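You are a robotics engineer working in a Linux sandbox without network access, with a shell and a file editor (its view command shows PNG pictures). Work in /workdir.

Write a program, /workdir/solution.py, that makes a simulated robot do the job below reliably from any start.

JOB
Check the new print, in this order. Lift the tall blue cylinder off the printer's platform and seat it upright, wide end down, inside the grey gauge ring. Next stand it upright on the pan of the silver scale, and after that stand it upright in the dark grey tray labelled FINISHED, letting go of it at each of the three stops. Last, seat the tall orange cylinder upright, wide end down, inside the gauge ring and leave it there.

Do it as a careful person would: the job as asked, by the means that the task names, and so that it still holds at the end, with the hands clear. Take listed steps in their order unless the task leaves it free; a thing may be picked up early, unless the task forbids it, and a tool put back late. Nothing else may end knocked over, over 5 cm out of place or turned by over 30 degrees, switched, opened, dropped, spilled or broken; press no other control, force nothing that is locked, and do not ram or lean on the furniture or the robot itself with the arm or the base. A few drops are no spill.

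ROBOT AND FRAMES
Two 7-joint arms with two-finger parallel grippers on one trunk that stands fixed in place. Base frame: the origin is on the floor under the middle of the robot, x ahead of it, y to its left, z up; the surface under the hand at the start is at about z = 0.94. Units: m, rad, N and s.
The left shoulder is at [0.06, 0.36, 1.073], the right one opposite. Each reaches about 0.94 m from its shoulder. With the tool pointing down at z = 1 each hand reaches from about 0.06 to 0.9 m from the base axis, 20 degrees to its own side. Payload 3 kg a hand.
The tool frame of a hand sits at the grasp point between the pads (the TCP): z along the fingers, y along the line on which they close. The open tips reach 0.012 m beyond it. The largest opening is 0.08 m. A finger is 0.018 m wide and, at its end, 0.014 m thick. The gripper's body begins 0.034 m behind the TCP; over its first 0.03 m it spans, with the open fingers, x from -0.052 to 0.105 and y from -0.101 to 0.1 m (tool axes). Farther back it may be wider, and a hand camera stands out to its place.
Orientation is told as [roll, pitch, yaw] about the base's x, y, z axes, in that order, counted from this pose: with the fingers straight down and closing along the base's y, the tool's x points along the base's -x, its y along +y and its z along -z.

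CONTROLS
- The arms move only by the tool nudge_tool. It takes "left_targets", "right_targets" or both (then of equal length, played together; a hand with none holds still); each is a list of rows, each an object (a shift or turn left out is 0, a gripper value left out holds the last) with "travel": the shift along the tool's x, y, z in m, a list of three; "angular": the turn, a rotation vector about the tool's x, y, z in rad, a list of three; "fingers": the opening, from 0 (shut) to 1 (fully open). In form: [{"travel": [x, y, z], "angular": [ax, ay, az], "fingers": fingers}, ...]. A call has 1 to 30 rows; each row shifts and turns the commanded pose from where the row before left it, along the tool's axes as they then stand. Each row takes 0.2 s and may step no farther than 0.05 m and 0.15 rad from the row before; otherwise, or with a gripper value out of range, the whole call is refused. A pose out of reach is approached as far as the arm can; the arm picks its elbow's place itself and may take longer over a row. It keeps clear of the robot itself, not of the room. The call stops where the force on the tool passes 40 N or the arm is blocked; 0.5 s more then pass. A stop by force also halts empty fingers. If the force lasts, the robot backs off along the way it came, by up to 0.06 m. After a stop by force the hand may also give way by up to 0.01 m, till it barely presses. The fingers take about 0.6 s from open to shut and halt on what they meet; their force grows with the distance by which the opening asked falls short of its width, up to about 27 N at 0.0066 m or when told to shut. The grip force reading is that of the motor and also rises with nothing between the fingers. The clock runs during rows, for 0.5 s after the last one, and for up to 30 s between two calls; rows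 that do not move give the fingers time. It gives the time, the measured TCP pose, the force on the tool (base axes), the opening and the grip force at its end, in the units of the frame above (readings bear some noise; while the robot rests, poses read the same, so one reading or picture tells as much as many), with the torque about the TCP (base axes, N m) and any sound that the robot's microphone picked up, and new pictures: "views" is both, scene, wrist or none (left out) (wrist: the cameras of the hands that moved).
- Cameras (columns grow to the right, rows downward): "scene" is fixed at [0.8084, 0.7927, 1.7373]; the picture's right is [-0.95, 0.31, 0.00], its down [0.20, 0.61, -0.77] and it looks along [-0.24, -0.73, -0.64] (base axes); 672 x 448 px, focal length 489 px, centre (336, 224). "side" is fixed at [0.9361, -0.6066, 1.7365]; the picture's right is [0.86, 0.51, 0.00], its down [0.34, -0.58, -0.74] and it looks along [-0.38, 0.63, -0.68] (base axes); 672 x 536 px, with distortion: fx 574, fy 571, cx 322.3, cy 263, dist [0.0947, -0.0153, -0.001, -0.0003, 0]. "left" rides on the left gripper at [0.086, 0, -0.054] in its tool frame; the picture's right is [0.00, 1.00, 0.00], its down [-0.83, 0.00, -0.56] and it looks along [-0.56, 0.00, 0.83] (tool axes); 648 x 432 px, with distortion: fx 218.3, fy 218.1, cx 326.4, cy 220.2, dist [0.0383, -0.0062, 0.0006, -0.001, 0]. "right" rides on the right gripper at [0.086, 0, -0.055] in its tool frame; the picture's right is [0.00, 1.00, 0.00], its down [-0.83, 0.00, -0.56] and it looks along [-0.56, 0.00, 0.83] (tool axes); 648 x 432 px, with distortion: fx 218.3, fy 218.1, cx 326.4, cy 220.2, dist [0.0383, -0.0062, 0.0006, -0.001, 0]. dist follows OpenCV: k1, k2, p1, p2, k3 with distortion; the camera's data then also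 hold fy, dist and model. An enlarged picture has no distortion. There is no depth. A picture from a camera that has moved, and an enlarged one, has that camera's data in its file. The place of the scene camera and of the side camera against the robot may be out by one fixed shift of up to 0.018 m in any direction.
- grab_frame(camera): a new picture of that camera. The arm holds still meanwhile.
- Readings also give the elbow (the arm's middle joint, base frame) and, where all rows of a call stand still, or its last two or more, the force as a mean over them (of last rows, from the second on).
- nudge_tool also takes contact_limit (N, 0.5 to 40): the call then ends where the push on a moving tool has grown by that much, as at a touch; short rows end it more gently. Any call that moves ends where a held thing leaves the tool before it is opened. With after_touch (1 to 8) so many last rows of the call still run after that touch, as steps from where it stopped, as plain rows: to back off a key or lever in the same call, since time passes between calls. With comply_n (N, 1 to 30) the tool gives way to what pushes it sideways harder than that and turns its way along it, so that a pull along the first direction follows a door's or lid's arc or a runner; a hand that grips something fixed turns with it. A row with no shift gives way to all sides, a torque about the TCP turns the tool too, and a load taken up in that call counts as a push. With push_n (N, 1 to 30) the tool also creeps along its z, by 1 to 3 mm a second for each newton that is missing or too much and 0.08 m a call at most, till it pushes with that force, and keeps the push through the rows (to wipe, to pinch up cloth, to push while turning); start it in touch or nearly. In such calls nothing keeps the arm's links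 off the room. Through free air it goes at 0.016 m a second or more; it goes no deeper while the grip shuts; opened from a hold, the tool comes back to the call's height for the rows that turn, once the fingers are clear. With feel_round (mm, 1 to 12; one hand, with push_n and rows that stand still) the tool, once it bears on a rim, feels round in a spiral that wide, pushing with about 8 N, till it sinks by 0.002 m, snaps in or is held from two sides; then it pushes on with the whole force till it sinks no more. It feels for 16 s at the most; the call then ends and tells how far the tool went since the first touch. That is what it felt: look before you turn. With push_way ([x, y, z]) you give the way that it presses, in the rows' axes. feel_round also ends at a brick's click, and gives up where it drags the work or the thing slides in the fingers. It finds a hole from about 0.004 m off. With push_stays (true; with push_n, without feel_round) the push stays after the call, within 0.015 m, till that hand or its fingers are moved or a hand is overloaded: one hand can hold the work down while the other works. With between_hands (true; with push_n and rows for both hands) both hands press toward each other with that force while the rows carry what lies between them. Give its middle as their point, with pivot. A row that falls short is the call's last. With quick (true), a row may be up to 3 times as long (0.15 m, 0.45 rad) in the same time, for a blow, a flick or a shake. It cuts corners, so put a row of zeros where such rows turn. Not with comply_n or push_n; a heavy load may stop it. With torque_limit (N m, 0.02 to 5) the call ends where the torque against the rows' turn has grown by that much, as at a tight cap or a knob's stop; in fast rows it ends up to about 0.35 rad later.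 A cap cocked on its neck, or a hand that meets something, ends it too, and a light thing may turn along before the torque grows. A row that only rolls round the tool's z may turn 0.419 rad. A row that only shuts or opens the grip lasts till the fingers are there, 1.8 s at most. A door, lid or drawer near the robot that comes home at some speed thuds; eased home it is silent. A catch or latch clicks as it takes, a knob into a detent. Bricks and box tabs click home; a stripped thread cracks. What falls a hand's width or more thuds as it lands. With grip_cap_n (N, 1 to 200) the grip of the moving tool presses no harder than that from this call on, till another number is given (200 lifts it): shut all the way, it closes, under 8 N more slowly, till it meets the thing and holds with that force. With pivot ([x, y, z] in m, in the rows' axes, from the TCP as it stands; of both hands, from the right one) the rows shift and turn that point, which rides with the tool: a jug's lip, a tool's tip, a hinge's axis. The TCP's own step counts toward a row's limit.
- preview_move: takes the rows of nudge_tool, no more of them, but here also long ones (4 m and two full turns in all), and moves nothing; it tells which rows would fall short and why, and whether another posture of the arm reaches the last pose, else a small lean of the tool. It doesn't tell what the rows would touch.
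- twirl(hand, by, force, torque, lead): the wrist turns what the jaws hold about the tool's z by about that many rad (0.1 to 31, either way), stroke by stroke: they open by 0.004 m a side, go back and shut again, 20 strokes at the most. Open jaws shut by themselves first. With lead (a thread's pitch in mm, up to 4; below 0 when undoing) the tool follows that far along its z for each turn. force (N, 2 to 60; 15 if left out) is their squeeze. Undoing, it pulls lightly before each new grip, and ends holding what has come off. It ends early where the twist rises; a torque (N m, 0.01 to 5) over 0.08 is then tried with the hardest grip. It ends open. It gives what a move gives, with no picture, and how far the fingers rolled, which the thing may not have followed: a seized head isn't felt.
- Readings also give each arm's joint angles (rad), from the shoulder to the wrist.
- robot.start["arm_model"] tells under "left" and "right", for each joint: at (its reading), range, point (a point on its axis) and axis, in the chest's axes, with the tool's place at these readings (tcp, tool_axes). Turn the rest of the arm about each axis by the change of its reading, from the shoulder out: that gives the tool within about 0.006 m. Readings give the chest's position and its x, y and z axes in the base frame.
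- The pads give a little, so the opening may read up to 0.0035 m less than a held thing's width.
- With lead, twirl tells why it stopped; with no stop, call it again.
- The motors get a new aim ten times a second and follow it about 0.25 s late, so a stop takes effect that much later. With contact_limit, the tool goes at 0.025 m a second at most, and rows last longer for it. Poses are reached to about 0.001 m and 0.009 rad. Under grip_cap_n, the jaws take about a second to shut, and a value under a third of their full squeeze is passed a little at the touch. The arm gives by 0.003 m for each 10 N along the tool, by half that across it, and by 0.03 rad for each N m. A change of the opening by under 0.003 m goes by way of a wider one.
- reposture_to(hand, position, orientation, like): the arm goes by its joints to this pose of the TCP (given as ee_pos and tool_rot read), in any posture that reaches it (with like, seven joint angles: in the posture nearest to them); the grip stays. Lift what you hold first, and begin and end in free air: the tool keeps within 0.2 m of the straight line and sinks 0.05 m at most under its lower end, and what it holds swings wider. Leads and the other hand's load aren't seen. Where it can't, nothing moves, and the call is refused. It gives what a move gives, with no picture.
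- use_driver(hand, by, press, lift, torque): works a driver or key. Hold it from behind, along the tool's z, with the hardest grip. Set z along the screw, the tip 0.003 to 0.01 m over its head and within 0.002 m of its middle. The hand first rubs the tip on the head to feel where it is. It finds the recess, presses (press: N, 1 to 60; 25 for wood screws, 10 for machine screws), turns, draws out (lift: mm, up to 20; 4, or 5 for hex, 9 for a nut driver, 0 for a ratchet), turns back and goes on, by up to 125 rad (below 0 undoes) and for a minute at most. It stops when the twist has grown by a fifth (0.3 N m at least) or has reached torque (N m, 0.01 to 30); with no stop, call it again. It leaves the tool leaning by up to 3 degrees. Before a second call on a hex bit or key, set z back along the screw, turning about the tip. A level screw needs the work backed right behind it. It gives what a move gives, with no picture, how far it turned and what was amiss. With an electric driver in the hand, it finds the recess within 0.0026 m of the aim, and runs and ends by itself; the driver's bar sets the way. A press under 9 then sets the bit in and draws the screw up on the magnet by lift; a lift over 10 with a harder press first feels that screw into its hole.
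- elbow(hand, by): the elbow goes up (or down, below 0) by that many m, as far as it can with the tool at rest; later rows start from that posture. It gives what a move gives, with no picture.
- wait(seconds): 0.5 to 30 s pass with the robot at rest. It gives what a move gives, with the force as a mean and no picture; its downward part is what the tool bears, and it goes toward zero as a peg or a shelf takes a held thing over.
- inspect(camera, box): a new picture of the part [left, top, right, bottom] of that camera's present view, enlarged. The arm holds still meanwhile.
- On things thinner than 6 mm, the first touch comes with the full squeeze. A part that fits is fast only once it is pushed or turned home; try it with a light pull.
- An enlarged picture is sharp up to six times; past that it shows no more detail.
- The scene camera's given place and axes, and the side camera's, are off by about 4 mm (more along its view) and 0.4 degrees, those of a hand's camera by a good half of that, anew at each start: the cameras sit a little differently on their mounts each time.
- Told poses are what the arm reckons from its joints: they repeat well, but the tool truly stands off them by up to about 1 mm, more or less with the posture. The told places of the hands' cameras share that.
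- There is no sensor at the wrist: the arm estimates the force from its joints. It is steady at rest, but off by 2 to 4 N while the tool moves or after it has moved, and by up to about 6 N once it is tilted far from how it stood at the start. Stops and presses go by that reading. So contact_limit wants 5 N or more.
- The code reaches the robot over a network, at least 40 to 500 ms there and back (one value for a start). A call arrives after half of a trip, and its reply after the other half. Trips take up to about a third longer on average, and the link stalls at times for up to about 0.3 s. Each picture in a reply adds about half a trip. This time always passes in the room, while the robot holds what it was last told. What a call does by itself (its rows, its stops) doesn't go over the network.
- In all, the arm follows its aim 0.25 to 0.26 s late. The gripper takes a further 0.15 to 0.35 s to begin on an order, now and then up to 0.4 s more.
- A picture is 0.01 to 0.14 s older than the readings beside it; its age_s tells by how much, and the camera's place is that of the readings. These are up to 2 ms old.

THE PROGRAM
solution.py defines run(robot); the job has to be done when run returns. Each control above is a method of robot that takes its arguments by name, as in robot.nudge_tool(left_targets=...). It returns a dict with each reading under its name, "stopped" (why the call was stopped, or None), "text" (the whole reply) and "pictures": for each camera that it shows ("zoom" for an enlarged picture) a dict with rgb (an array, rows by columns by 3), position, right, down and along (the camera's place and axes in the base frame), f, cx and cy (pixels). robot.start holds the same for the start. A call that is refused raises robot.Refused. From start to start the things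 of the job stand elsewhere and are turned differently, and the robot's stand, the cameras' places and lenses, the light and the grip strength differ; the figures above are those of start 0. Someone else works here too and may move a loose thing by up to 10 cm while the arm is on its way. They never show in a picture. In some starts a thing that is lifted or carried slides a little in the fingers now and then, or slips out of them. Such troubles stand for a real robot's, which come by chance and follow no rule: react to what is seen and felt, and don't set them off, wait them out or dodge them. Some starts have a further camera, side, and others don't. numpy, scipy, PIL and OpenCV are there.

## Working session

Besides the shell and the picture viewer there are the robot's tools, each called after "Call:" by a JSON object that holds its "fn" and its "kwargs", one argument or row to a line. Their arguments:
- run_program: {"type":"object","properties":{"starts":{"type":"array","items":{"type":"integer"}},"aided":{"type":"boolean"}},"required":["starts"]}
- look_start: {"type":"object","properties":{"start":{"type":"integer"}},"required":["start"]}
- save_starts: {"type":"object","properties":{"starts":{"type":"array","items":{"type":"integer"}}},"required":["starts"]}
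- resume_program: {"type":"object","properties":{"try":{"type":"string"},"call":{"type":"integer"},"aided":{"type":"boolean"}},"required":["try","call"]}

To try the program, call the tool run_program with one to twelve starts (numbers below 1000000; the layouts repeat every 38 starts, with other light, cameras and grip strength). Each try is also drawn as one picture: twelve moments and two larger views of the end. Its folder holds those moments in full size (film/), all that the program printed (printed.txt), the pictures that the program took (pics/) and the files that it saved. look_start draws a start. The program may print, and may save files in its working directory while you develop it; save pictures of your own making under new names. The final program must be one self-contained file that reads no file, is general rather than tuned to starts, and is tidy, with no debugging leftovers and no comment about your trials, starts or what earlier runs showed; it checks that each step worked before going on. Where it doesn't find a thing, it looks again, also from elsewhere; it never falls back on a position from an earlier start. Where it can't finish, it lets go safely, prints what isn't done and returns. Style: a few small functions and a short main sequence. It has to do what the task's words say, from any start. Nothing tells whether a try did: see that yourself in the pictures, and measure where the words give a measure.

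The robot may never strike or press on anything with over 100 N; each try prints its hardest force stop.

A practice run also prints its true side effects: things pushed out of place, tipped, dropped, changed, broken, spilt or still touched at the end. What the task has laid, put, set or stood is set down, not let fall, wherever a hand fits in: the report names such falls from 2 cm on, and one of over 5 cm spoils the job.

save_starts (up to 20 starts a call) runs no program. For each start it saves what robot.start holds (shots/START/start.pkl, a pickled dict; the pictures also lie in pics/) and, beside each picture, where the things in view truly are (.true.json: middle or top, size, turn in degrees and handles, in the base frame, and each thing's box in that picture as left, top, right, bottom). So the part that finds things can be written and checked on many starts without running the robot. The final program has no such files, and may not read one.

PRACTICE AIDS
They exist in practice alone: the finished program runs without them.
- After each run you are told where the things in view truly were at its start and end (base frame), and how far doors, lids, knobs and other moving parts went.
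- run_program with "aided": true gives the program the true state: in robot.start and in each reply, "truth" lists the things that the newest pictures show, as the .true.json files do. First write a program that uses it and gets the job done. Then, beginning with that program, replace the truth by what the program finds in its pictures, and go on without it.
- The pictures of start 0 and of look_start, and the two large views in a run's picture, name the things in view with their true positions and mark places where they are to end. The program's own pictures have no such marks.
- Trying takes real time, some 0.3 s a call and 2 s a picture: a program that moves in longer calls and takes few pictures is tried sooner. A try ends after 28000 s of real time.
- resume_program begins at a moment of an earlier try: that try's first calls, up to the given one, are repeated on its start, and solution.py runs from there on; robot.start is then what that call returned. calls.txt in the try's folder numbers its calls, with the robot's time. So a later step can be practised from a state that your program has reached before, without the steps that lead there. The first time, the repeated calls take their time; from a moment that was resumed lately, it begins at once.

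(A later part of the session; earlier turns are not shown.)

```bash
cd /workdir && cat build.sh && wc -l dev/*.py && cat dev/p_head.py dev/p_vision.py
```

```text
#!/bin/bash
cd /workdir
cat dev/p_head.py dev/p_vision.py dev/p_motion.py dev/p_task.py > final.py
if [ "$1" = final ]; then cp final.py solution.py; else cat final.py dev/spy.py > solution.py; fi
python3 -c "import solution" && wc -l solution.py
   30 dev/e1.py
   25 dev/e2.py
   21 dev/e3.py
   24 dev/e4.py
   21 dev/e5.py
    5 dev/e6.py
   25 dev/e7.py
   13 dev/e8.py
   65 dev/lib0.py
    9 dev/nospy.py
   31 dev/p_head.py
  103 dev/p_motion.py
  414 dev/p_task.py
  366 dev/p_vision.py
   90 dev/spy.py
 1242 total
"""Check a print: blue cylinder to gauge ring, scale and tray, then orange cylinder to the ring.

Things are found by fitting their known shapes to the pictures. A pose is a 4 x 4 matrix in the
base frame. A cylinder's pose lies in the middle of its foot, with z along its axis and x pointing
away from the hand that takes it.
"""
from itertools import product

import cv2
import numpy as np
from numpy.linalg import inv
from scipy.ndimage import map_coordinates
from scipy.optimize import least_squares
from scipy.spatial.transform import Rotation

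TABLE = 0.94
BENCH = np.array([[0.12, -0.55], [1.10, 0.65]])  # corners of the area that is searched

# The cylinder is two convex parts, each given as circles (radius, height).
FOOT_R, STEM_R, HEIGHT = 0.0316, 0.0161, 0.138
CYLINDER = ([(FOOT_R, 0.0), (FOOT_R, 0.011), (0.0164, 0.0484)],
            [(0.0164, 0.0484), (STEM_R, 0.1315), (0.0118, HEIGHT)])
COLOURS = {"blue": ((97, 108, 20), (110, 255, 255)), "orange": ((4, 125, 45), (16, 255, 255))}  # HSV

BORE_R, RING_R = 0.032, 0.047
RIM = {"ring": 0.024, "scale": 0.018, "tray": 0.035}  # heights over the table
FLOOR = {"ring": 0.006, "scale": 0.018, "tray": 0.004}
BOXES = {"scale": (0.22, 0.17), "tray": (0.196, 0.136)}
DISPLAY_AT, PAN_AT = 0.086, -0.018  # along the scale, from its middle


# ---------------------------------------------------------------- geometry

def frame(point=(0, 0, 0), yaw=0.0, pitch=0.0):
    """The pose at a point, turned about z and then about its own y (degrees)."""
    pose = np.eye(4)
    pose[:3, :3] = Rotation.from_euler("ZY", [yaw, pitch], degrees=True).as_matrix()
    pose[:3, 3] = point
    return pose


def up(height):
    return frame((0, 0, height))


def apply(pose, points):
    return np.asarray(points, float) @ pose[:3, :3].T + pose[:3, 3]


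def circles(rings, count=48):
    """Points on circles (radius, height) round the z axis."""
    angle = np.linspace(0, 2 * np.pi, count, endpoint=False)
    return np.vstack([np.c_[r * np.cos(angle), r * np.sin(angle), np.full(count, h)] for r, h in rings])


def bearing(vector):
    return np.degrees(np.arctan2(vector[1], vector[0]))


def wrapped(degrees):
    return (degrees + 180) % 360 - 180


def lean(pose):
    """The angle between a pose's z axis and the vertical, in degrees."""
    return np.degrees(np.arccos(np.clip(pose[2, 2], -1, 1)))


def stands(pose):
    return lean(pose) < 7


def on_platform(pose):
    return pose[2, 3] > TABLE + 0.07


def apart(a, b):
    """The distance between two poses, as seen from above."""
    return np.linalg.norm(a[:2, 3] - b[:2, 3])


def between(poses, step, turn):
    """The straight way through poses, in steps of at most that length and angle."""
    way = [poses[0]]
    for a, b in zip(poses, poses[1:]):
        spin = Rotation.from_matrix(a[:3, :3].T @ b[:3, :3]).as_rotvec()
        count = int(max(np.linalg.norm(b[:3, 3] - a[:3, 3]) / step, np.linalg.norm(spin) / turn)) + 1
        for share in np.arange(1, count + 1) / count:
            way.append(frame((1 - share) * a[:3, 3] + share * b[:3, 3]))
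            way[-1][:3, :3] = a[:3, :3] @ Rotation.from_rotvec(share * spin).as_matrix()
    return way


def normals(loop):
    """Unit normals of a closed line in a plane."""
    along = np.roll(loop, -1, 0) - np.roll(loop, 1, 0)
    return along[:, 1::-1] * [1, -1] / (np.linalg.norm(along, axis=1, keepdims=True) + 1e-12)


def resample(loop, count):
    """Evenly spaced points on a closed line."""
    loop = np.vstack([loop, loop[:1]])
    way = np.r_[0, np.cumsum(np.linalg.norm(np.diff(loop, axis=0), axis=1))]
    return np.c_[tuple(np.interp(np.arange(count) * way[-1] / count, way, axis) for axis in loop.T)]


# ---------------------------------------------------------------- pictures

def project(pic, points):
    """The pixels at which points show; points behind the camera land far outside."""
    offset = points - pic["position"]
    depth = np.maximum(offset @ pic["along"], 1e-4)
    x, y = offset @ pic["right"] / depth, offset @ pic["down"] / depth
    k1, k2, p1, p2, k3 = pic.get("dist", np.zeros(5))
    r2 = np.minimum(x * x + y * y, 4.0)
    gain = 1 + r2 * (k1 + r2 * (k2 + r2 * k3))
    u = x * gain + 2 * p1 * np.clip(x * y, -2, 2) + p2 * (r2 + 2 * np.minimum(x * x, 4))
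    v = y * gain + 2 * p2 * np.clip(x * y, -2, 2) + p1 * (r2 + 2 * np.minimum(y * y, 4))
    return np.stack([pic["cx"] + pic["f"] * u, pic["cy"] + pic.get("fy", pic["f"]) * v], -1)


def ray(pic, pixel):
    """The line of sight through a pixel, scaled to unit depth (distortion left aside)."""
    x, y = (pixel - np.array([pic["cx"], pic["cy"]])) / pic["f"]
    return pic["along"] + x * pic["right"] + y * pic["down"]


def at_height(pic, pixel, z):
    sight = ray(pic, pixel)
    return pic["position"] + sight * (z - pic["position"][2]) / min(sight[2], -0.01)


def within(pic, pixels, margin=3):
    size = np.array(pic["rgb"].shape[1::-1])
    return np.all((pixels >= margin) & (pixels < size - margin), axis=-1)


def colour_at(pic, pose, points):
    """The median colour at points given in a thing's frame."""
    pixels = project(pic, apply(pose, points))
    pixels = pixels[within(pic, pixels)].astype(int)
    return np.median(pic["rgb"][pixels[:, 1], pixels[:, 0]], axis=0) + 1 if len(pixels) else np.ones(3)


def colour_gain(pic):
    """The gains for red, green and blue that turn the bench top grey."""
    bench = colour_at(pic, frame((0.5, 0, TABLE)), circles([(r, 0) for r in np.arange(0.03, 0.3, 0.03)]))
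    return bench.mean() / bench


def balanced(pic, gain):
    return dict(pic, rgb=np.clip(pic["rgb"] * gain, 0, 255).astype(np.uint8))


def snap(pic, pixels, spans):
    """Move each pixel to the strongest colour edge within plus or minus its span."""
    line = pixels[:, None] + np.linspace(-1, 1, 41)[:, None] * spans[:, None]
    image = cv2.GaussianBlur(pic["rgb"].astype(np.float32), (0, 0), 1)
    colours = np.stack([map_coordinates(image[..., c], line[..., ::-1].T, mode="nearest") for c in range(3)])
    strength = np.linalg.norm(np.gradient(colours, axis=1), axis=0)
    return line[np.arange(len(line)), strength.argmax(0)]


def hull(pic, points):
    pixels = project(pic, points)
    return pixels[cv2.convexHull(pixels.astype(np.float32), returnPoints=False)[:, 0]]


def outside(polygon, pixels):
    """How far pixels lie outside a convex polygon (below 0: inside)."""
    side = np.roll(polygon, -1, 0) - polygon
    normal = side[:, ::-1] * [1, -1] / (np.linalg.norm(side, axis=1, keepdims=True) + 1e-12)
    return (pixels @ normal.T - (polygon * normal).sum(1)).max(1)


# ---------------------------------------------------------------- finding cylinders

PARTS = [circles(part) for part in CYLINDER]
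UPRIGHT, LYING, HELD = 0.02, 0.5, 2.0  # how freely a fit may tilt from its guess


def blobs(pic, colour):
    """The outlines of the largest patches of a colour, with and without their paler parts."""
    hsv = cv2.cvtColor(cv2.GaussianBlur(pic["rgb"], (0, 0), 0.8), cv2.COLOR_RGB2HSV)
    glints = np.ones((2 * int(pic["f"] / 110) + 1,) * 2)
    low, high = np.array(COLOURS[colour])
    found = {}
    for purer in (40, 0):
        mask = cv2.morphologyEx(cv2.inRange(hsv, low + [0, purer, 0], high), cv2.MORPH_CLOSE, glints)
        for blob in cv2.findContours(mask, cv2.RETR_EXTERNAL, cv2.CHAIN_APPROX_NONE)[0]:
            if cv2.contourArea(blob) > 150:
                found[tuple(np.floor_divide(cv2.boundingRect(blob), 2 * len(glints)))] = blob[:, 0]
    return sorted(found.values(), key=cv2.contourArea)[::-1][:12]


def overlap(pic, blob, pose):
    """Intersection over union of a patch and the silhouette of a cylinder at that pose."""
    seen, model = np.zeros((2,) + pic["rgb"].shape[:2], np.uint8)
    cv2.fillPoly(seen, [blob], 1)
    for part in PARTS:
        corners = np.clip(hull(pic, apply(pose, part)), -5000, 5000)
        cv2.fillPoly(model, [corners.round().astype(np.int32)], 1)
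    return (seen & model).sum() / (seen | model).sum()


def gaps(pic, pose, pixels):
    """How far pixels lie outside the silhouette of a cylinder at that pose."""
    return np.minimum(*(outside(hull(pic, apply(pose, part)), pixels) for part in PARTS))


def fit_cylinder(pic, edge, guess, give, loss):
    """The cylinder pose whose silhouette follows edge pixels; loss turns gaps into residuals."""
    edge = edge[within(pic, edge)]

    def posed(change):
        step = frame(change[:3] + [0, 0, HEIGHT / 2])
        step[:3, :3] = Rotation.from_rotvec([*change[3:], 0]).as_matrix()
        return guess @ step @ up(-HEIGHT / 2)

    fit = least_squares(lambda c: np.r_[loss(gaps(pic, posed(c), edge)), 25 * c[3:] / give], np.zeros(5),
                        x_scale=[1, 1, 1, 15, 15], ftol=1e-3, max_nfev=30)
    return posed(fit.x)


def mild(gap):
    """A loss that grows in proportion to large gaps."""
    return gap / (1 + gap * gap) ** 0.25


def strict(gap):
    """A loss that all but ignores large gaps."""
    return np.sign(gap) * np.sqrt(np.log1p(gap * gap))


def enclosing(gap):
    """A loss that forgives pixels inside the silhouette, where parts are hidden or shiny."""
    return np.where(gap < 0, strict(gap), mild(gap))


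def guesses(pic, blob):
    """Rough poses for a patch: standing, and lying either way round."""
    middle = blob.mean(0)
    sight = ray(pic, middle)
    depth = pic["f"] * np.sqrt(0.0048 * np.linalg.norm(sight) / cv2.contourArea(blob))
    yield frame(pic["position"] + sight * depth - [0, 0, HEIGHT / 2])
    spread = (blob - middle) @ np.linalg.svd(blob - middle, full_matrices=False)[2][0]
    ends = [at_height(pic, blob[i], TABLE + 0.025) for i in (spread.argmin(), spread.argmax())]
    if 0.07 < np.linalg.norm(ends[0] - ends[1]) < 0.35:
        for foot, top in (ends, ends[::-1]):
            yield frame((foot + top) / 2, bearing(top - foot), 96) @ up(-HEIGHT / 2)


def plausible(pic, pose, colour, slack):
    """Whether a cylinder shows well enough at a pose, and can be there: only the blue one in the printer."""
    points = apply(pose, np.vstack(PARTS))
    in_view = within(pic, project(pic, points)).mean() > (0.6 if stands(pose) else 0.97)
    on_bench = np.all((pose[:2, 3] > BENCH[0]) & (pose[:2, 3] < BENCH[1]))
    return in_view and on_bench and -slack < points[:, 2].min() - TABLE < slack + (0.12 if colour == "blue" else 0.025)


def find_cylinders(pic, colour, last=None):
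    """Rough poses of what may be the cylinder of that colour, the likeliest first."""
    found = []
    for blob in blobs(pic, colour):
        if last is not None and plausible(pic, last, colour, 0.06):
            found.append((overlap(pic, blob, last) + 0.15, last))
        for guess in guesses(pic, blob):
            pose = fit_cylinder(pic, resample(blob, 120), guess, UPRIGHT if stands(guess) else LYING, mild)
            if plausible(pic, pose, colour, 0.06):
                found.append((overlap(pic, blob, pose) - 0.05 * (not stands(pose)), pose))
    return [pose for score, pose in sorted(found, key=lambda f: -f[0]) if score > 0.62]


def off_foot(pic, pose, pixels):
    """Which pixels lie clear of the place where a ring or a tray's wall may hide the foot."""
    return outside(hull(pic, apply(pose, circles([(0.036, -0.015), (0.036, 0.022)]))), pixels) > 0


def polish(pic, pose, give):
    """Fit a cylinder to the picture's edges near its silhouette; gives the share that agrees, and the pose."""
    for reach in (8, 4, 4):
        loops = [resample(hull(pic, apply(pose, part)), 150) for part in PARTS]
        pixels, across = np.vstack(loops), np.vstack([normals(loop) for loop in loops])
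        shown = (gaps(pic, pose, pixels) > -0.5) & within(pic, pixels)
        if shown.sum() < 60:
            return 0, pose
        edge = snap(pic, pixels[shown], across[shown] * reach)
        pose = fit_cylinder(pic, edge, pose, give, strict)
    counts = np.where(off_foot(pic, pose, edge) | (give != UPRIGHT), 1, 0.25)
    return np.average(np.abs(gaps(pic, pose, edge)) < 1, weights=counts), pose


def refit_cylinder(pic, colour, guess, give):
    """The exact pose of a cylinder that is expected near a pose, or None."""
    blob = max(blobs(pic, colour), key=lambda b: overlap(pic, b, guess), default=None)
    if blob is None or overlap(pic, blob, guess) < 0.2:
        return None
    edge = resample(blob, 200)
    starts = [fit_cylinder(pic, edge, guess, give, loss) for loss in (strict, mild, enclosing)]
    upper = edge[off_foot(pic, starts[0], edge)]
    if give == UPRIGHT and len(upper) > 30:
        starts += [fit_cylinder(pic, upper, guess, give, loss) for loss in (strict, enclosing)]
    support, pose = max((polish(pic, start, give) for start in starts), key=lambda fit: fit[0])
    return pose if support + overlap(pic, blob, pose) > 1.35 else None


# ---------------------------------------------------------------- finding ring, scale and tray

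CELL = 0.0025  # size of a pixel in the view from above


def outlines(name):
    """The closed edges on top of a flat thing, round its middle."""
    if name == "ring":
        return [circles([(r, 0)], 60) for r in (BORE_R, RING_R - 0.001)]
    corners = np.array([[1, 1, 0], [-1, 1, 0], [-1, -1, 0], [1, -1, 0], [1, 1, 0]]) * [*BOXES[name], 0] / 2
    return [np.vstack([np.linspace(a, b, 50)[4:-4] for a, b in zip(corners, corners[1:])])]


def edge_map(pic, z):
    """Edges as seen from above at a height: unit vectors at twice their angle, faded where weak."""
    x, y = np.meshgrid(*(np.arange(lo, hi, CELL) for lo, hi in BENCH.T))
    pixels = project(pic, np.dstack([x, y, np.full_like(x, z)])).astype(np.float32)
    view = cv2.remap(np.log(pic["rgb"] + np.float32(20)), pixels, None, cv2.INTER_LINEAR,
                     borderMode=cv2.BORDER_REPLICATE)
    gy, gx = np.gradient(cv2.GaussianBlur(view, (0, 0), 0.8), axis=(0, 1))
    doubled = np.dstack([(gx * gx - gy * gy).mean(2), (2 * gx * gy).mean(2)])
    fade = within(pic, pixels) / ((gx * gx + gy * gy).mean(2) + 0.015 ** 2)
    return (doubled * fade[..., None]).astype(np.float32)


def matches(edges, name, yaw):
    """For each place, how well the thing's outline, turned by yaw, lies on the edges."""
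    loops = [apply(frame(yaw=yaw), loop) for loop in outlines(name)]
    nx, ny = np.vstack([normals(loop) for loop in loops]).T
    cells = (np.vstack(loops)[:, :2] / CELL).round().astype(int)
    half = np.abs(cells).max()
    kernel = np.zeros((2 * half + 1, 2 * half + 1, 2), np.float32)
    np.add.at(kernel, (cells[:, 1] + half, cells[:, 0] + half), np.c_[nx * nx - ny * ny, 2 * nx * ny])
    return sum(cv2.filter2D(edges[..., c], -1, kernel[..., c], borderType=cv2.BORDER_CONSTANT)
               for c in range(2)) / len(cells)


def display_green(pic, pose):
    """How much greener the place of the scale's display is than its pan."""
    patch = circles([(0.004, 0), (0.008, 0)]) * [1, 3, 1]
    r, g, b = colour_at(pic, pose, patch + [DISPLAY_AT, 0, 0]) / colour_at(pic, pose, patch + [0.05, 0, 0])
    return g / np.sqrt(r * b)


def looks_like(pic, name, pose):
    """Whether the colours within an outline suit the thing."""
    face = colour_at(pic, pose, outlines(name)[-1] * 0.85)
    shade = face.mean() / colour_at(pic, pose, circles([(0.15, -RIM[name])])).mean()
    blueness = face[2] / face[0]
    if name == "ring":
        return 0.85 < blueness < 1.4
    if shade < 0.8 and blueness > 1.22:
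        return name == "tray"
    return name == "scale" and shade > 0.45 and display_green(pic, pose) > 1.02


def find_flat(pic, name, last=None):
    """The pose of the top of the ring, scale or tray, or None. Where it was last, it may be part hidden."""
    edges = 0.75 * edge_map(pic, TABLE + RIM[name]) + 0.25 * edge_map(pic, TABLE + 0.003)
    peaks = []
    for yaw in [0] if name == "ring" else range(0, 180, 3):
        score = matches(edges, name, yaw)
        rows, columns = np.nonzero((score > 0.45) & (score == cv2.dilate(score, np.ones((9, 9)))))
        peaks += [(score[r, c], *(BENCH[0] + CELL * np.array([c, r])), yaw) for r, c in zip(rows, columns)]
    for score, x, y, yaw in sorted(peaks, reverse=True):
        both = [frame((x, y, TABLE + RIM[name]), yaw + turn) for turn in (0, 180)]
        if last is not None and apart(both[0], last) < 0.02:
            return max(both, key=lambda p: p[:, 0] @ last[:, 0])
        pose = max(both, key=lambda p: display_green(pic, p))
        in_view = within(pic, project(pic, apply(pose, outlines(name)[-1]))).mean() > 0.85
        if in_view and score > (0.68 if name == "tray" else 0.6) and looks_like(pic, name, pose):
            return pose
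    return None


def refit_ring(pic, guess):
    """The exact pose of the ring's rim from the edge of its bore in an enlarged picture, or None."""
    bore = circles([(BORE_R, -0.0007)], 120)
    centre = guess[:3, 3]
    per_metre = pic["f"] / ((centre - pic["position"]) @ pic["along"])
    for reach, trust in ((0.007, 1.0), (0.004, 0.3), (0.002, 0.0)):
        pixels = project(pic, centre + bore)
        edge = snap(pic, pixels, project(pic, centre + bore * (1 + reach / BORE_R)) - pixels)
        edge = edge[within(pic, edge)]
        if len(edge) < 80:
            return None
        fit = least_squares(lambda c: np.r_[outside(hull(pic, c + bore), edge) / per_metre,
                                            np.full(10, trust * (c[2] - guess[2, 3]))],
                            centre, loss="cauchy", f_scale=reach / 6, gtol=None)
        centre = fit.x
    return frame(centre) if np.mean(np.abs(fit.fun[:-10]) < 0.0003) > 0.6 else None
```

```bash
cd /workdir && cat dev/p_motion.py
```

```text
# ---------------------------------------------------------------- the hands

# Boxes (low corner, high corner) round fingers, gripper and wrist, and round a cylinder.
HAND_BOXES = np.array([[[-0.01, -0.056, -0.034], [0.01, 0.056, 0.012]],
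                       [[-0.052, -0.101, -0.13], [0.105, 0.101, -0.034]],
                       [[-0.07, -0.1, -0.3], [0.15, 0.1, -0.13]]])
HAND_FRONT = np.array([*product([-0.01, 0.01], [-0.054, 0.054], [0.012]),  # fingertips and the gripper's face
                       *product([-0.052, 0.105], np.linspace(-0.1, 0.1, 9), [-0.034])])
CYLINDER_BOX = np.array([[[-FOOT_R, -FOOT_R, 0], [FOOT_R, FOOT_R, HEIGHT]]])
HOME_YAW = -10


class Setback(Exception):
    """A step didn't work out and has to be begun anew."""


class Hand:
    """One arm with its gripper."""

    def __init__(self, robot, name):
        self.robot, self.name, self.reply = robot, name, robot.start
        self.side = 1 if name == "left" else -1
        self.shoulder = np.add(robot.start["chest position"], robot.start["arm_model"][name]["point"][1])
        self.home = frame((0.4, 0.48 * self.side, 1.35), HOME_YAW * self.side, 180)
        self.held = None  # the colour of the cylinder in the fingers
        self.hold = None  # the tool's pose in that cylinder's frame

    def pose(self):
        pose = frame(self.reply[f"{self.name}_ee_pos"], pitch=180)
        pose[:3, :3] = Rotation.from_euler("xyz", self.reply[f"{self.name}_tool_rot"]).as_matrix() @ pose[:3, :3]
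        return pose

    def load(self):
        """The pose of the cylinder in the fingers."""
        return self.pose() @ inv(self.hold)

    def radial(self, point):
        """The yaw at which the hand points straight from its shoulder to a point."""
        return bearing(point - self.shoulder)

    def short_of(self, pose):
        return np.linalg.norm(self.pose()[:3, 3] - pose[:3, 3])

    def parked(self):
        return self.short_of(self.home) < 0.02

    def width(self):
        return self.reply[f"{self.name}_gripper_width"]

    def rows(self, poses, step, turn):
        way = between([self.pose(), *poses], step, turn)
        return [{"travel": s[:3, 3].tolist(), "angular": Rotation.from_matrix(s[:3, :3]).as_rotvec().tolist()}
                for s in (inv(a) @ b for a, b in zip(way, way[1:]))]

    def nudge(self, rows, **options):
        """Play rows; tells whether they were stopped."""
        for first in range(0, len(rows), 30):
            self.reply = self.robot.nudge_tool(**{f"{self.name}_targets": rows[first:first + 30]}, **options)
            if self.held and self.width() < STEM_R:
                colour, self.held = self.held, None
                raise Setback(f"the {colour} cylinder slipped out of the fingers")
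            if self.reply["stopped"]:
                return True
        return False

    def go(self, *poses, step=0.035, turn=0.12):
        """Move through free air."""
        if self.nudge(self.rows(poses, step, turn)) or self.short_of(poses[-1]) > 0.012:
            raise Setback(f"the {self.name} hand didn't get where it should")

    def back_off(self, length):
        """Draw the hand back along its fingers, as far as it can."""
        self.nudge(self.rows([self.pose() @ up(-length)], 0.02, 0.12))

    def unfold(self):
        """Go home by the joints, from a posture that a straight move can't leave."""
        self.reply = self.robot.reposture_to(
            hand=self.name, position=self.home[:3, 3].tolist(), orientation=[0, 0, np.radians(HOME_YAW * self.side)],
            like=list(self.robot.start[f"{self.name}_joint angles"]))

    def feel(self, *poses, step=0.0025):
        """Move slowly; tells whether a touch ended the move."""
        return self.nudge(self.rows(poses, step, 0.03), contact_limit=6)

    def reaches(self, poses):
        reply = self.robot.preview_move(**{f"{self.name}_targets": self.rows(poses, 0.3, 0.8)})
        return "every row is in reach" in reply["text"]

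    def squeeze(self):
        self.nudge([{"fingers": 0.0}])

    def open(self):
        self.held = None
        if self.width() < 0.075:
            self.nudge([{"fingers": 1.0}])


def distance(boxes, pose, points):
    """The least distance of points from boxes that ride with a pose."""
    local = apply(inv(pose), points)[:, None]
    return np.linalg.norm(np.maximum(np.maximum(boxes[:, 0] - local, local - boxes[:, 1]), 0), axis=2).min()
```

```bash
cd /workdir && cat dev/p_task.py; cat dev/spy.py
```

```text
# ---------------------------------------------------------------- the workplace

BODY = circles([(FOOT_R, 0), (FOOT_R, 0.012)] + [(STEM_R, h) for h in np.linspace(0.05, HEIGHT, 5)], 12)
PRINTER_FRONT = np.array([(0.02, -0.2), (0.02, -0.095), (-0.11, -0.095), (-0.11, 0.09), (0.02, 0.09), (0.02, 0.27)])
PRINTER = np.vstack([np.linspace([*a, z], [*b, z], 12)  # points on it, from the foot of the print
                     for a, b in zip(PRINTER_FRONT, PRINTER_FRONT[1:]) for z in (-0.06, -0.03, 0)])
OBSTACLES = {"blue": BODY, "orange": BODY, "printer": PRINTER}
OTHER = {"blue": "orange", "orange": "blue"}
KEEP_OUT = {**BOXES, "ring": (0.09, 0.09), "blue": (0.16, 0.16), "orange": (0.16, 0.16)}  # sizes from above
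OVERHEAD = TABLE + 0.29  # at this height of the tool a held cylinder passes over a standing one

# Places to look from: x, y towards the hand's own side, z and the hand's tilt.
LOOKOUTS = [(0.38, 0.2, 1.35, 0), (0.52, 0.2, 1.3, 20), (0.56, 0.3, 1.33, -15), (0.32, 0.05, 1.28, 0)]


class Cell:
    """The robot's hands and cameras, and where things were last seen."""

    def __init__(self, robot):
        self.robot = robot
        self.hands = [Hand(robot, "right"), Hand(robot, "left")]
        self.gains = {camera: colour_gain(pic) for camera, pic in robot.start["pictures"].items()}
        self.seen = {}

    def holder(self):
        return next((hand for hand in self.hands if hand.held), None)

    def picture(self, camera):
        return balanced(self.robot.grab_frame(camera=camera)["pictures"][camera], self.gains[camera])

    def close_up(self, camera, pic, points):
        """An enlarged picture of the part of a view in which points lie."""
        pixels, size = project(pic, points), np.array(pic["rgb"].shape[1::-1])
        low, high = np.clip(pixels.min(0) - 10, 0, size - 40), np.clip(pixels.max(0) + 10, 40, size)
        box = np.r_[low, np.maximum(high, low + 40)].astype(int).tolist()
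        return balanced(self.robot.inspect(camera=camera, box=box)["pictures"]["zoom"], self.gains[camera])

    def spot_cylinder(self, camera, pic, colour):
        for guess in find_cylinders(pic, colour, self.seen.get(colour))[:4]:
            zoom = self.close_up(camera, pic, apply(guess, BODY))
            for give in (UPRIGHT, LYING) if stands(guess) else (LYING,):
                pose = refit_cylinder(zoom, colour, guess, give)
                if pose is not None and plausible(pic, pose, colour, 0.025):
                    return pose
        return None

    def look(self, camera, *names):
        """Note where a camera sees things; gives the names of those that it doesn't see."""
        pic = self.picture(camera)
        poses = {name: self.spot_cylinder(camera, pic, name) if name in COLOURS
                 else find_flat(pic, name, self.seen.get(name)) for name in names}
        if "blue" not in self.seen and poses.get("blue") is not None and on_platform(poses["blue"]):
            self.seen["printer"] = frame(poses["blue"][:3, 3])
        self.seen.update({name: pose for name, pose in poses.items() if pose is not None})
        return [name for name in names if poses[name] is None]

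    def viewpoints(self):
        """Cameras to look through: the hands' as they stand, then led elsewhere, then the fixed ones."""
        yield from (hand.name for hand in sorted(self.hands, key=Hand.parked))
        for x, y, z, tilt in [] if self.holder() else LOOKOUTS:
            for hand in self.hands:
                self.withdraw()
                self.travel(hand, frame((x, y * hand.side, z), 0, 180 - tilt))
                yield hand.name
        self.withdraw()
        yield from (camera for camera in ("scene", "side") if camera in self.gains)

    def survey(self, names, also=(), cameras=None):
        """Look until the named things are found; those under also are noted where they show."""
        for camera in cameras or self.viewpoints():
            names = [name for name in self.look(camera, *dict.fromkeys([*names, *also])) if name in names]
            if not names:
                return
        raise Setback(f"can't find: {', '.join(names)}")

    def confirm(self, name, allowed, **how):
        """Look at a thing again, and see that nothing has moved."""
        before = dict(self.seen)
        self.survey([name], **how)
        for thing, pose in before.items():
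            if apart(pose, self.seen[thing]) > allowed or stands(pose) != stands(self.seen[thing]):
                raise Setback(f"not where it was: {thing}")

    def measure_ring(self, hand):
        """The exact pose of the ring, as the hand's camera sees it."""
        points = apply(self.seen["ring"], circles([(RING_R + 0.005, 0)]))
        zoom = self.close_up(hand.name, self.picture(hand.name), points)
        for shift in (0, -0.003, 0.003):
            pose = refit_ring(zoom, self.seen["ring"] @ up(shift))
            if pose is not None:
                return pose
        raise Setback("can't make out the ring's bore")

    def measure_hold(self, hand):
        """See how the cylinder sits in the fingers now."""
        pic = self.picture(hand.name)
        for swing in (0, 20, -20):
            guess = hand.pose() @ frame(pitch=swing) @ inv(hand.hold)
            zoom = self.close_up(hand.name, pic, apply(guess, BODY * 1.2 - [0, 0, 0.02]))
            pose = refit_cylinder(zoom, hand.held, guess, HELD)
            if pose is not None and np.linalg.norm((inv(pose) @ hand.pose())[:2, 3]) < STEM_R:
                hand.hold = inv(pose) @ hand.pose()
                return
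        raise Setback(f"can't see how the {hand.held} cylinder is held")

    def clearance(self, tools, names, hold=None):
        """How near the hand, and a cylinder in it, come to the named obstacles at these tool poses."""
        points = np.vstack([[0, 0, -9]] + [apply(self.seen[n], OBSTACLES[n]) for n in names if n in self.seen])
        gaps = [distance(HAND_BOXES, tool, points) for tool in tools]
        if hold is not None:
            gaps += [distance(CYLINDER_BOX, tool @ inv(hold), points) for tool in tools]
        return min(gaps)

    def room(self, colour, points):
        """How far points lie from all things on the bench but that cylinder, as seen from above."""
        return min(distance(np.outer([-0.5, 0.5], [*size, 2])[None], self.seen[name], points)
                   for name, size in KEEP_OUT.items() if name != colour)

    def intrusion(self, tool):
        """How deep fingers or gripper would reach into the ring, the scale or the tray."""
        depth = 0
        for name in RIM:
            local = apply(inv(self.seen[name]) @ tool, HAND_FRONT)
            over = np.all(np.abs(local[:, :2]) < np.add(KEEP_OUT[name], 0.01) / 2, axis=1)
            depth = np.max(-local[over, 2], initial=depth)
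        return depth

    def travel(self, hand, target):
        """Go straight to a pose, or over the top where a cylinder is in the way."""
        ends = [hand.pose(), target]
        others, hold = ([OTHER[hand.held]], hand.hold) if hand.held else (COLOURS, None)
        needed = min(0.03, self.clearance(ends, others, hold) - 0.002)
        if self.clearance(between(ends, 0.02, 0.1), others, hold) < needed:
            hand.go(*(up(max(OVERHEAD - end[2, 3], 0)) @ end for end in ends))
        hand.go(target)

    def withdraw(self):
        """Open the empty hands and park them."""
        for hand in self.hands:
            if not hand.held and not hand.parked():
                hand.open()
                if hand.pose()[2, 3] < TABLE + 0.2 or hand.pose()[0, 3] > 0.7:
                    hand.back_off(0.08)
                if hand.reaches([hand.home]):
                    self.travel(hand, hand.home)
                else:
                    hand.unfold()


# ---------------------------------------------------------------- planning

GRIP_AT = 0.112  # over the foot; lower down, the cylinder's top would meet the gripper's body
FOOT_GRIP = 0.007  # where a fallen cylinder is taken if its stem can't be
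CARRY = TABLE + 0.07  # the height of the foot on its way
TURNS = range(-90, 91, 10)
FORBIDDEN = 30  # a price that rules a way out
RIGHTING = -37  # with this tilt the hand takes a fallen cylinder so that it can stand it up
FALLEN = 97  # the lean of a cylinder that lies on the bench

# Into the ring: the foot's far edge dips in and draws the ring round it, then the cylinder rights itself.
# Each row gives that edge's shift past the bore's wall, its depth under the rim, and the cylinder's lean.
SEATING = [(-0.006, -0.008, 12), (-0.006, 0.003, 12), (0.003, 0.003, 12), (0.005, 0.003, 0), (0.005, 0.025, 0)]


def grip(tilt, along=GRIP_AT):
    """The tool's pose on a cylinder, in the cylinder's frame."""
    return frame((0, 0, along), 0, 180 - tilt)


def place_of(goal, pose):
    """Where the foot is to stand on a thing with that pose."""
    return apply(pose, [PAN_AT * (goal == "scale"), 0, FLOOR[goal] - RIM[goal]])


def pick_route(pose, yaw, tilt, along):
    """Tool poses for taking a cylinder that far from its foot: two to look from, the grasp, and the way out."""
    grasp = view = up(0.008 * (along == FOOT_GRIP)) @ frame(apply(pose, [0, 0, along]), yaw, 180 - tilt)
    if not stands(pose):
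        view = frame(apply(pose, [0, 0, HEIGHT / 2]), yaw, 180 - tilt) @ frame((0.04, 0, -0.06))
    way_out = [up(max(0.02, CARRY + GRIP_AT - grasp[2, 3])) @ grasp]
    if on_platform(pose):
        way_out.append(frame(apply(frame(yaw=yaw), [-0.2, 0, 0])) @ way_out[0])
    return [view @ up(-0.14), view @ up(-0.06), grasp, *way_out]


def hold_after(pose, yaw, tilt, along):
    """The tool's pose in the cylinder's frame once the fingers have shut, which turns a fallen one square."""
    x, _, z = frame(yaw=-yaw)[:3, :3] @ pose[:3, 2]
    return grip(tilt + np.degrees(np.arctan2(x, z)), along)


def place_route(goal, spot, hold, side=0):
    """Tool poses for setting a cylinder down: one to look from, one above the spot, and the way down."""
    above = up(CARRY - spot[2, 3]) @ spot
    back = 0.002 * (180 - lean(hold)) + (0.02 if goal == "ring" else 0.06)
    way = [spot @ up(0.016), spot @ up(-0.016)]
    if goal == "ring":
        rim = spot @ up(RIM[goal] - FLOOR[goal])
        way = [rim @ frame((FOOT_R + past, 0, -depth), 0, tip) @ frame((-FOOT_R, 0, 0))
               for past, depth, tip in SEATING]
    return [pose @ hold for pose in (above @ frame((-back, 0.12 * side, 0)), above, *way)]


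def strain(cell, hand, route, obstacles, hold=None):
    """A price for coming close to obstacles, and for stretching or folding the arm too far."""
    spans = [np.linalg.norm(apply(tool, [0, 0, -0.21]) - hand.shoulder) for tool in route]
    gap = cell.clearance(route, obstacles, hold)
    return 60 * max(0.045 - gap, 0) + FORBIDDEN * (gap == 0) + 25 * max(max(spans) - 0.73, 0.26 - min(spans), 0)


def takes(pose, radial, tilt):
    """The yaws and places on a cylinder that suit a hand with that tilt, each after its price."""
    if stands(pose):
        return [(abs(turn) / 100, radial + turn, GRIP_AT) for turn in ([0] if on_platform(pose) else TURNS)]
    turn = wrapped(bearing(pose[:3, 2]) - radial)
    if tilt == RIGHTING:
        return [(abs(turn) / 100 + FORBIDDEN * (abs(turn) > 110), radial + turn, GRIP_AT)]
    square = radial + wrapped(2 * turn) / 2
    skews = (0, 30, -30) if tilt == 0 or abs(turn) > 90 else ()
    return [(5, square, FOOT_GRIP)] + [(4 + abs(skew) / 30, square + skew, GRIP_AT) for skew in skews]


def best_take(cell, hand, colour, pose, tilt):
    """The price of the best way to take a cylinder at that pose, and its yaw, tilt and place on the cylinder."""
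    obstacles, ways = [OTHER[colour]] + ([] if on_platform(pose) else ["printer"]), []
    for price, yaw, along in takes(pose, hand.radial(pose[:3, 3]), tilt):
        take = yaw, tilt, along
        route = pick_route(pose, *take)
        price += max(strain(cell, hand, route, obstacles),
                     strain(cell, hand, route[2:], [OTHER[colour]], hold_after(pose, *take)))
        ways.append((price + 500 * cell.intrusion(route[2]), take))
    return min(ways)


def ways_to_place(cell, hand, colour, goal, hold):
    """The price, the yaw and the side to look from for each way to set a cylinder down, the best first."""
    foot = place_of(goal, cell.seen[goal])
    radial = hand.radial(foot)
    return sorted((strain(cell, hand, place_route(goal, frame(foot, radial + turn), hold, side), [OTHER[colour]], hold)
                   + abs(turn) / 100 + 0.05 * (side == hand.side), radial + turn, side)
                  for turn in TURNS for side in (1, -1))


def tilts(pose):
    """The hand's leans that suit a cylinder; in the printer it has to stay under the gantry."""
    if on_platform(pose):
        return (45, 50, 55, 60) if stands(pose) else ()
    return (0, 10, 20, 30, 40, 50) if stands(pose) else (RIGHTING, 0, 15)


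def plan(cell, colour, goal):
    """The hand and the way to take a cylinder with it so that, if it stands, it can reach the goal."""
    start, foot, options = cell.seen[colour], place_of(goal, cell.seen[goal]), []
    for hand, tilt in product(cell.hands, tilts(start)):
        price, take = best_take(cell, hand, colour, start, tilt)
        route = pick_route(start, *take)
        if stands(start):
            putting, yaw, side = ways_to_place(cell, hand, colour, goal, grip(tilt))[0]
            price, route = price + putting, route + place_route(goal, frame(foot, yaw), grip(tilt), side)
        options.append((price + abs(tilt) / 100 + max(tilt - 45, 0) / 10, hand, take, route))
    for price, hand, take, route in sorted(options, key=lambda option: option[0]):
        if price < FORBIDDEN and hand.reaches(route):
            return hand, take
    raise Setback(f"no hand can bring the {colour} cylinder to the {goal}")


def resting_pose(hand, x, y):
    """The held cylinder at a place on the bench: upright if the hold allows, else lying ready to be righted."""
    radial = hand.radial((x, y, 0))
    if lean(hand.hold) > 110:
        return frame((x, y, TABLE), radial)
    if hand.hold[0, 2] > 0:
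        yaw, pitch = radial, FALLEN
    else:
        yaw, pitch = radial + np.copysign(100, wrapped(bearing(hand.pose()[:3, 1]) - 90 - radial)), -FALLEN
    return frame((x, y, TABLE + 0.024), yaw, pitch) @ up(-HEIGHT / 2)


def ways_aside(cell, hand):
    """Routes (above, at rest, drawn back) to clear parts of the bench for the held cylinder, the best first."""
    ways = []
    for offset in product(np.arange(-0.07, 0.25, 0.025), np.arange(0, 0.6, 0.025)):
        pose = resting_pose(hand, *cell.seen["scale"][:2, 3] + offset)
        rest = pose @ hand.hold
        route = [up(CARRY + GRIP_AT - rest[2, 3]) @ rest, rest, rest @ up(-0.14)]
        room = cell.room(hand.held, apply(pose, [[0, 0, h] for h in (0, HEIGHT / 2, HEIGHT)]))
        price = apart(pose, hand.load()) + 200 * max(0.05 - room, 0)
        price += strain(cell, hand, route, [OTHER[hand.held], "printer"], hand.hold)
        if not stands(pose):
            price += best_take(cell, hand, hand.held, pose, RIGHTING)[0]
        ways.append((price, route))
    return [route for _, route in sorted(ways, key=lambda way: way[0])]


# ---------------------------------------------------------------- the steps

STEPS = [("blue", "ring"), ("blue", "scale"), ("blue", "tray"), ("orange", "ring")]


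def pick(cell, hand, colour, take):
    """Take a cylinder, looking twice on the way in, and lift it clear."""
    for stage, (allowed, also) in enumerate(((0.04, [OTHER[colour]]), (0.012, []))):
        cell.travel(hand, pick_route(cell.seen[colour], *take)[stage])
        cell.confirm(colour, allowed, also=also, cameras=[hand.name])
    pose = cell.seen[colour]
    grasp, *way_out = pick_route(pose, *take)[2:]
    if hand.feel(grasp @ up(-0.06), grasp, step=0.005):
        if hand.short_of(grasp) > 0.012:
            raise Setback(f"the fingers met something on the way to the {colour} cylinder")
        hand.back_off(0.002)
    hand.squeeze()
    if hand.width() < STEM_R:
        raise Setback(f"the fingers missed the {colour} cylinder")
    hand.held, hand.hold = colour, hold_after(pose, *take)
    hand.go(way_out[0], step=0.008)
    if on_platform(pose):
        hand.go(way_out[1])


def fetch(cell, colour, goal):
    """Find a cylinder and take it with the hand that suits; gives that hand."""
    cell.survey([name for name in KEEP_OUT if name == colour or name not in cell.seen], also=[goal, OTHER[colour]])
    cell.withdraw()
    hand, take = plan(cell, colour, goal)
    pick(cell, hand, colour, take)
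    if not stands(cell.seen[colour]):
        put_aside(cell)
        raise Setback(f"the {colour} cylinder was lying and had to be turned first")
    return hand


def sight(cell, hand, goal, attempt):
    """Look at the goal from close by; gives the pose in which the held cylinder is to stand there."""
    ways = ways_to_place(cell, hand, hand.held, goal, hand.hold)
    ways = [way for way in ways if way[0] < ways[0][0] + 0.4]
    _, yaw, side = ways[attempt % len(ways)]
    cell.travel(hand, place_route(goal, frame(place_of(goal, cell.seen[goal]), yaw), hand.hold, side)[0])
    cell.confirm(goal, 0.04, also=[OTHER[hand.held]])
    return frame(place_of(goal, cell.measure_ring(hand) if goal == "ring" else cell.seen[goal]), yaw)


def set_down(cell, hand, goal, spot):
    """Lower the held cylinder until it rests on the spot."""
    cell.travel(hand, place_route(goal, spot, hand.hold)[1])
    cell.measure_hold(hand)
    _, above, entry, *way = place_route(goal, spot, hand.hold)
    touched = hand.feel(above, entry, step=0.005) or hand.feel(*way)
    if not touched or abs(hand.load()[2, 3] - spot[2, 3]) > (0.006 if goal == "ring" else 0.012):
        hand.go(above, step=0.008)
        raise Setback(f"the {hand.held} cylinder didn't come to rest on the {goal}")


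def let_go(cell, hand):
    cell.seen[hand.held] = hand.load()
    hand.open()
    hand.back_off(0.14)


def put_aside(cell):
    """Set a cylinder that is still in a hand down on the bench."""
    hand = cell.holder()
    if hand:
        above, rest, _ = next(filter(hand.reaches, ways_aside(cell, hand)[:40]), [hand.pose()] * 3)
        cell.travel(hand, above)
        hand.feel(up(TABLE + 0.012 - rest[2, 3]) @ rest, step=0.005)
        let_go(cell, hand)


def check(cell, colour, goal):
    """See that the cylinder stands where the goal wants it."""
    cell.survey([colour, goal])
    offset = cell.seen[colour][:3, 3] - place_of(goal, cell.seen[goal])
    centred = np.linalg.norm(offset[:2]) < (0.014 if goal == "ring" else 0.03)
    if not (stands(cell.seen[colour]) and centred and offset[2] < 0.014):
        raise Setback(f"the {colour} cylinder doesn't stand on the {goal}")


def transfer(cell, colour, goal, attempt):
    """One try at taking a cylinder to a goal and letting go of it there; every fourth takes it anew."""
    if attempt % 4 == 3:
        put_aside(cell)
    cell.withdraw()
    hand = cell.holder() or fetch(cell, colour, goal)
    set_down(cell, hand, goal, sight(cell, hand, goal, attempt))
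    let_go(cell, hand)
    check(cell, colour, goal)


def succeeds(step, cell, *arguments):
    try:
        step(cell, *arguments)
        return True
    except (Setback, cell.robot.Refused) as setback:
        print(f"Setback: {setback}.")
        return False


def accomplish(cell, colour, goal):
    return any(succeeds(transfer, cell, colour, goal, attempt) for attempt in range(12))


def run(robot):
    cell = Cell(robot)
    left = list(STEPS)
    while left and accomplish(cell, *left[0]):
        left.pop(0)
    if not left and not (succeeds(check, cell, "blue", "tray") or accomplish(cell, "blue", "tray")):
        left = [("blue", "tray")]
    succeeds(put_aside, cell)
    succeeds(Cell.withdraw, cell)
    for colour, goal in left:
        print(f"Not done: the {colour} cylinder to the {goal}.")


# ======== DEV ONLY ========
import time as _t, pickle as _pk, traceback as _tb
np.set_printoptions(precision=1, suppress=True, linewidth=200)
_FROM = 0
_L = []; _V = []; _S = dict(n=0, t=0., truth={}, pic=None)
def _log(*a): _L.append(f"[{_S['n']} {_S['t']:.0f}s] " + " ".join(str(x) for x in a))
def _f(v, k=1e3): return "(" + ",".join(f"{x*k:.1f}" for x in v) + ")"
def _note(r):
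    if 'time_s' in r: _S['t'] = r['time_s']
    if r.get('pictures') and 'truth' in r:
        if 'zoom' not in r['pictures']: _S['truth'] = {}
        for t in r['truth']:
            if t['name'] == 'cylinder': _S['truth'].setdefault('cyl', []).append(t)
            elif 'top' in t: _S['truth'][{'gauge ring': 'ring', 'bench scale pan': 'scale', 'finished tray': 'tray'}.get(t['name'], t['name'])] = t
def _err(name, pose):
    T = _S['truth']
    if name in COLOURS:
        c = apply(pose, [0, 0, .069])
        if 'cyl' not in T: return ''
        t = min(T['cyl'], key=lambda t: np.linalg.norm(c - t['centre']))
        return f"err{_f(c - t['centre'])} " + (f"truetilt {t['tilt']}" if t['tilt'] else '')
    return f"err{_f(place_of(name, pose) - T[name]['top'])}" if name in T else ''
class _Spy:
    def __init__(s, robot):
        s._r = robot; s.start = dict(robot.start); s.Refused = robot.Refused
        if 'scene' not in (s.start.get('pictures') or {}):
            _S['resumed'] = True
            s.start['pictures'] = {c: robot.grab_frame(camera=c)['pictures'][c] for c in ('left', 'right', 'scene')}
    def __getattr__(s, k):
        f = getattr(s._r, k)
        def g(**a):
            _S['n'] += 1
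            r = f(**a); _note(r)
            if k in ('grab_frame', 'inspect'): _S['pic'] = next(iter(r['pictures'].values()))
            if k == 'preview_move' and 'every row is in reach' not in r['text']: _log('  preview', r['text'][:160].replace('\n', ' '))
            if k in ('nudge_tool', 'reposture_to'):
                h = a.get('hand') or ('left' if 'left_targets' in a else 'right')
                snd = {x: y for x, y in r.items() if 'sound' in x}
                if r['stopped'] or 'contact_limit' in a or snd or 'grip_cap_n' in a or abs(r[h + '_gripper_width'] - _S.get(h, .08)) > .002 and r[h + '_gripper_width'] < .075: _log('  move', h, _f(r[h + '_ee_pos']), 'F', _f(r[h + '_wrist_force'], 1), 'w', r[h + '_gripper_width'], (r['stopped'] or '').replace('stopped in row','STOP').replace('the force on the tool changed by as much as was asked','touch')[:90], snd or '')
                _S[h] = r[h + '_gripper_width']
            return r
        return g
def _wrap(owner, name, after):
    f = getattr(owner, name) if owner else globals()[name]
    def g(*a, **k):
        t = _t.process_time(); r = f(*a, **k); after(r, _t.process_time() - t, *a); return r
    setattr(owner, name, g) if owner else globals().__setitem__(name, g)
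def _keep(**k): _V.append(dict(k, truth=dict(_S['truth']), call=_S['n']))
def _a_look(r, dt, c, cam, *names):
    _log('look', cam, ' '.join(f"{n}:" + ('NONE' if n in r else _f(c.seen[n][:3, 3]) + (f' lean{lean(c.seen[n]):.0f} ' if n in COLOURS and lean(c.seen[n]) > 1 else ' ') + _err(n, c.seen[n])) for n in names), f'{dt:.1f}s')
_wrap(Cell, 'look', _a_look)
_wrap(Cell, 'measure_ring', lambda r, dt, c, h: _log('ring', None if r is None else _f(r[:3, 3]) + _err('ring', r)))
_wrap(Cell, 'measure_hold', lambda r, dt, c, h: _log('hold', 'tcp in cyl', _f(h.hold[:3, 3]), f'tilt {np.degrees(np.arctan2(h.hold[0, 2], -h.hold[2, 2])):.1f} lean {lean(h.load()):.1f}', _err(h.held, h.load())))
_wrap(None, 'plan', lambda r, dt, c, col, goal: _log('PLAN', col, goal, r[0].name, f'tilt {r[1][1]:.0f} yaw {r[1][0]:.0f} along {r[1][2]} {dt:.1f}s'))
_wrap(None, 'ways_aside', lambda r, dt, c, h: _log('aside', _f(r[0][1][:3, 3]), f'T {180 - lean(h.hold):.0f} yaw {bearing(r[0][1][:3, 1]) - 90:.0f} {dt:.1f}s'))
_wrap(None, 'set_down', lambda r, dt, c, h, goal, *a: _log('set_down', 'foot', _f(h.load()[:3, 3]), f'yaw {bearing(h.load()[:, 0]):.0f} clear {c.clearance([h.pose()], [OTHER[h.held]], h.hold):.3f}'))
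_wrap(None, 'refit_cylinder', lambda r, dt, pic, col, guess, *a: _keep(pic=pic, kind='cyl', colour=col, guess=guess, args=a, out=r))
_wrap(None, 'refit_ring', lambda r, dt, pic, guess: _keep(pic=pic, kind='ring', guess=guess, out=r))
_wrap(None, 'find_cylinders', lambda r, dt, pic, col, last=None: _keep(pic=pic, kind='find', colour=col, last=last, out=r))
_wrap(None, 'find_flat', lambda r, dt, pic, name, last=None: _keep(pic=pic, kind='flat', name=name, last=last, out=r))
_INJECT = None
if _INJECT:
    _sight = sight
    def sight(cell, hand, goal, attempt):
        if 'rng' not in _S:
            _S['rng'] = rng = np.random.default_rng(int(abs(cell.robot.start['pictures']['scene']['rgb'].astype(int).sum())) + _INJECT)
            _S['when'] = [STEPS[i] for i in rng.choice(len(STEPS), min(2, len(STEPS)), replace=False)]
        rng = _S['rng']
        if (hand.held, goal) in _S['when']:
            _S['when'].remove((hand.held, goal))
            a, b = hand.pose(), hand.pose(); b[:2, 3] = cell.seen[goal][:2, 3]; b[2, 3] = CARRY + GRIP_AT
            way = between([a, b], .02, .1); k = rng.integers(len(way)); m = way[k]
            if cell.clearance(way[:k + 1], [OTHER[hand.held]], hand.hold) > .02:
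                hand.go(m); t = rng.uniform(0, 360); c = m @ inv(hand.hold)
                tip = frame(m[:3, 3], t, rng.uniform(12, 25)) @ frame(yaw=-t) @ frame(-m[:3, 3]) @ m
                hand.nudge(hand.rows([tip], .03, .12)); _log('INJECT drop', hand.held, goal, _f(m[:3, 3]), f'dir {t:.0f}')
                hand.held = None; hand.nudge([{'fingers': 1.0}] * 4); raise Setback('injected drop')
        return _sight(cell, hand, goal, attempt)
_print = print
def print(*a): _log('PRINT', *a); _print(*a)
_run = run
def run(robot):
    try:
        if 'scene' not in (robot.start.get('pictures') or {}): STEPS[:] = STEPS[_FROM:]
        _run(_Spy(robot))
    except Exception: _log(_tb.format_exc()); _print(_tb.format_exc()[-600:])
    finally:
        _log('END'); open('log.txt', 'w').write('\n'.join(_L) + '\n'); _pk.dump(_V, open('fits.pkl', 'wb'))
```

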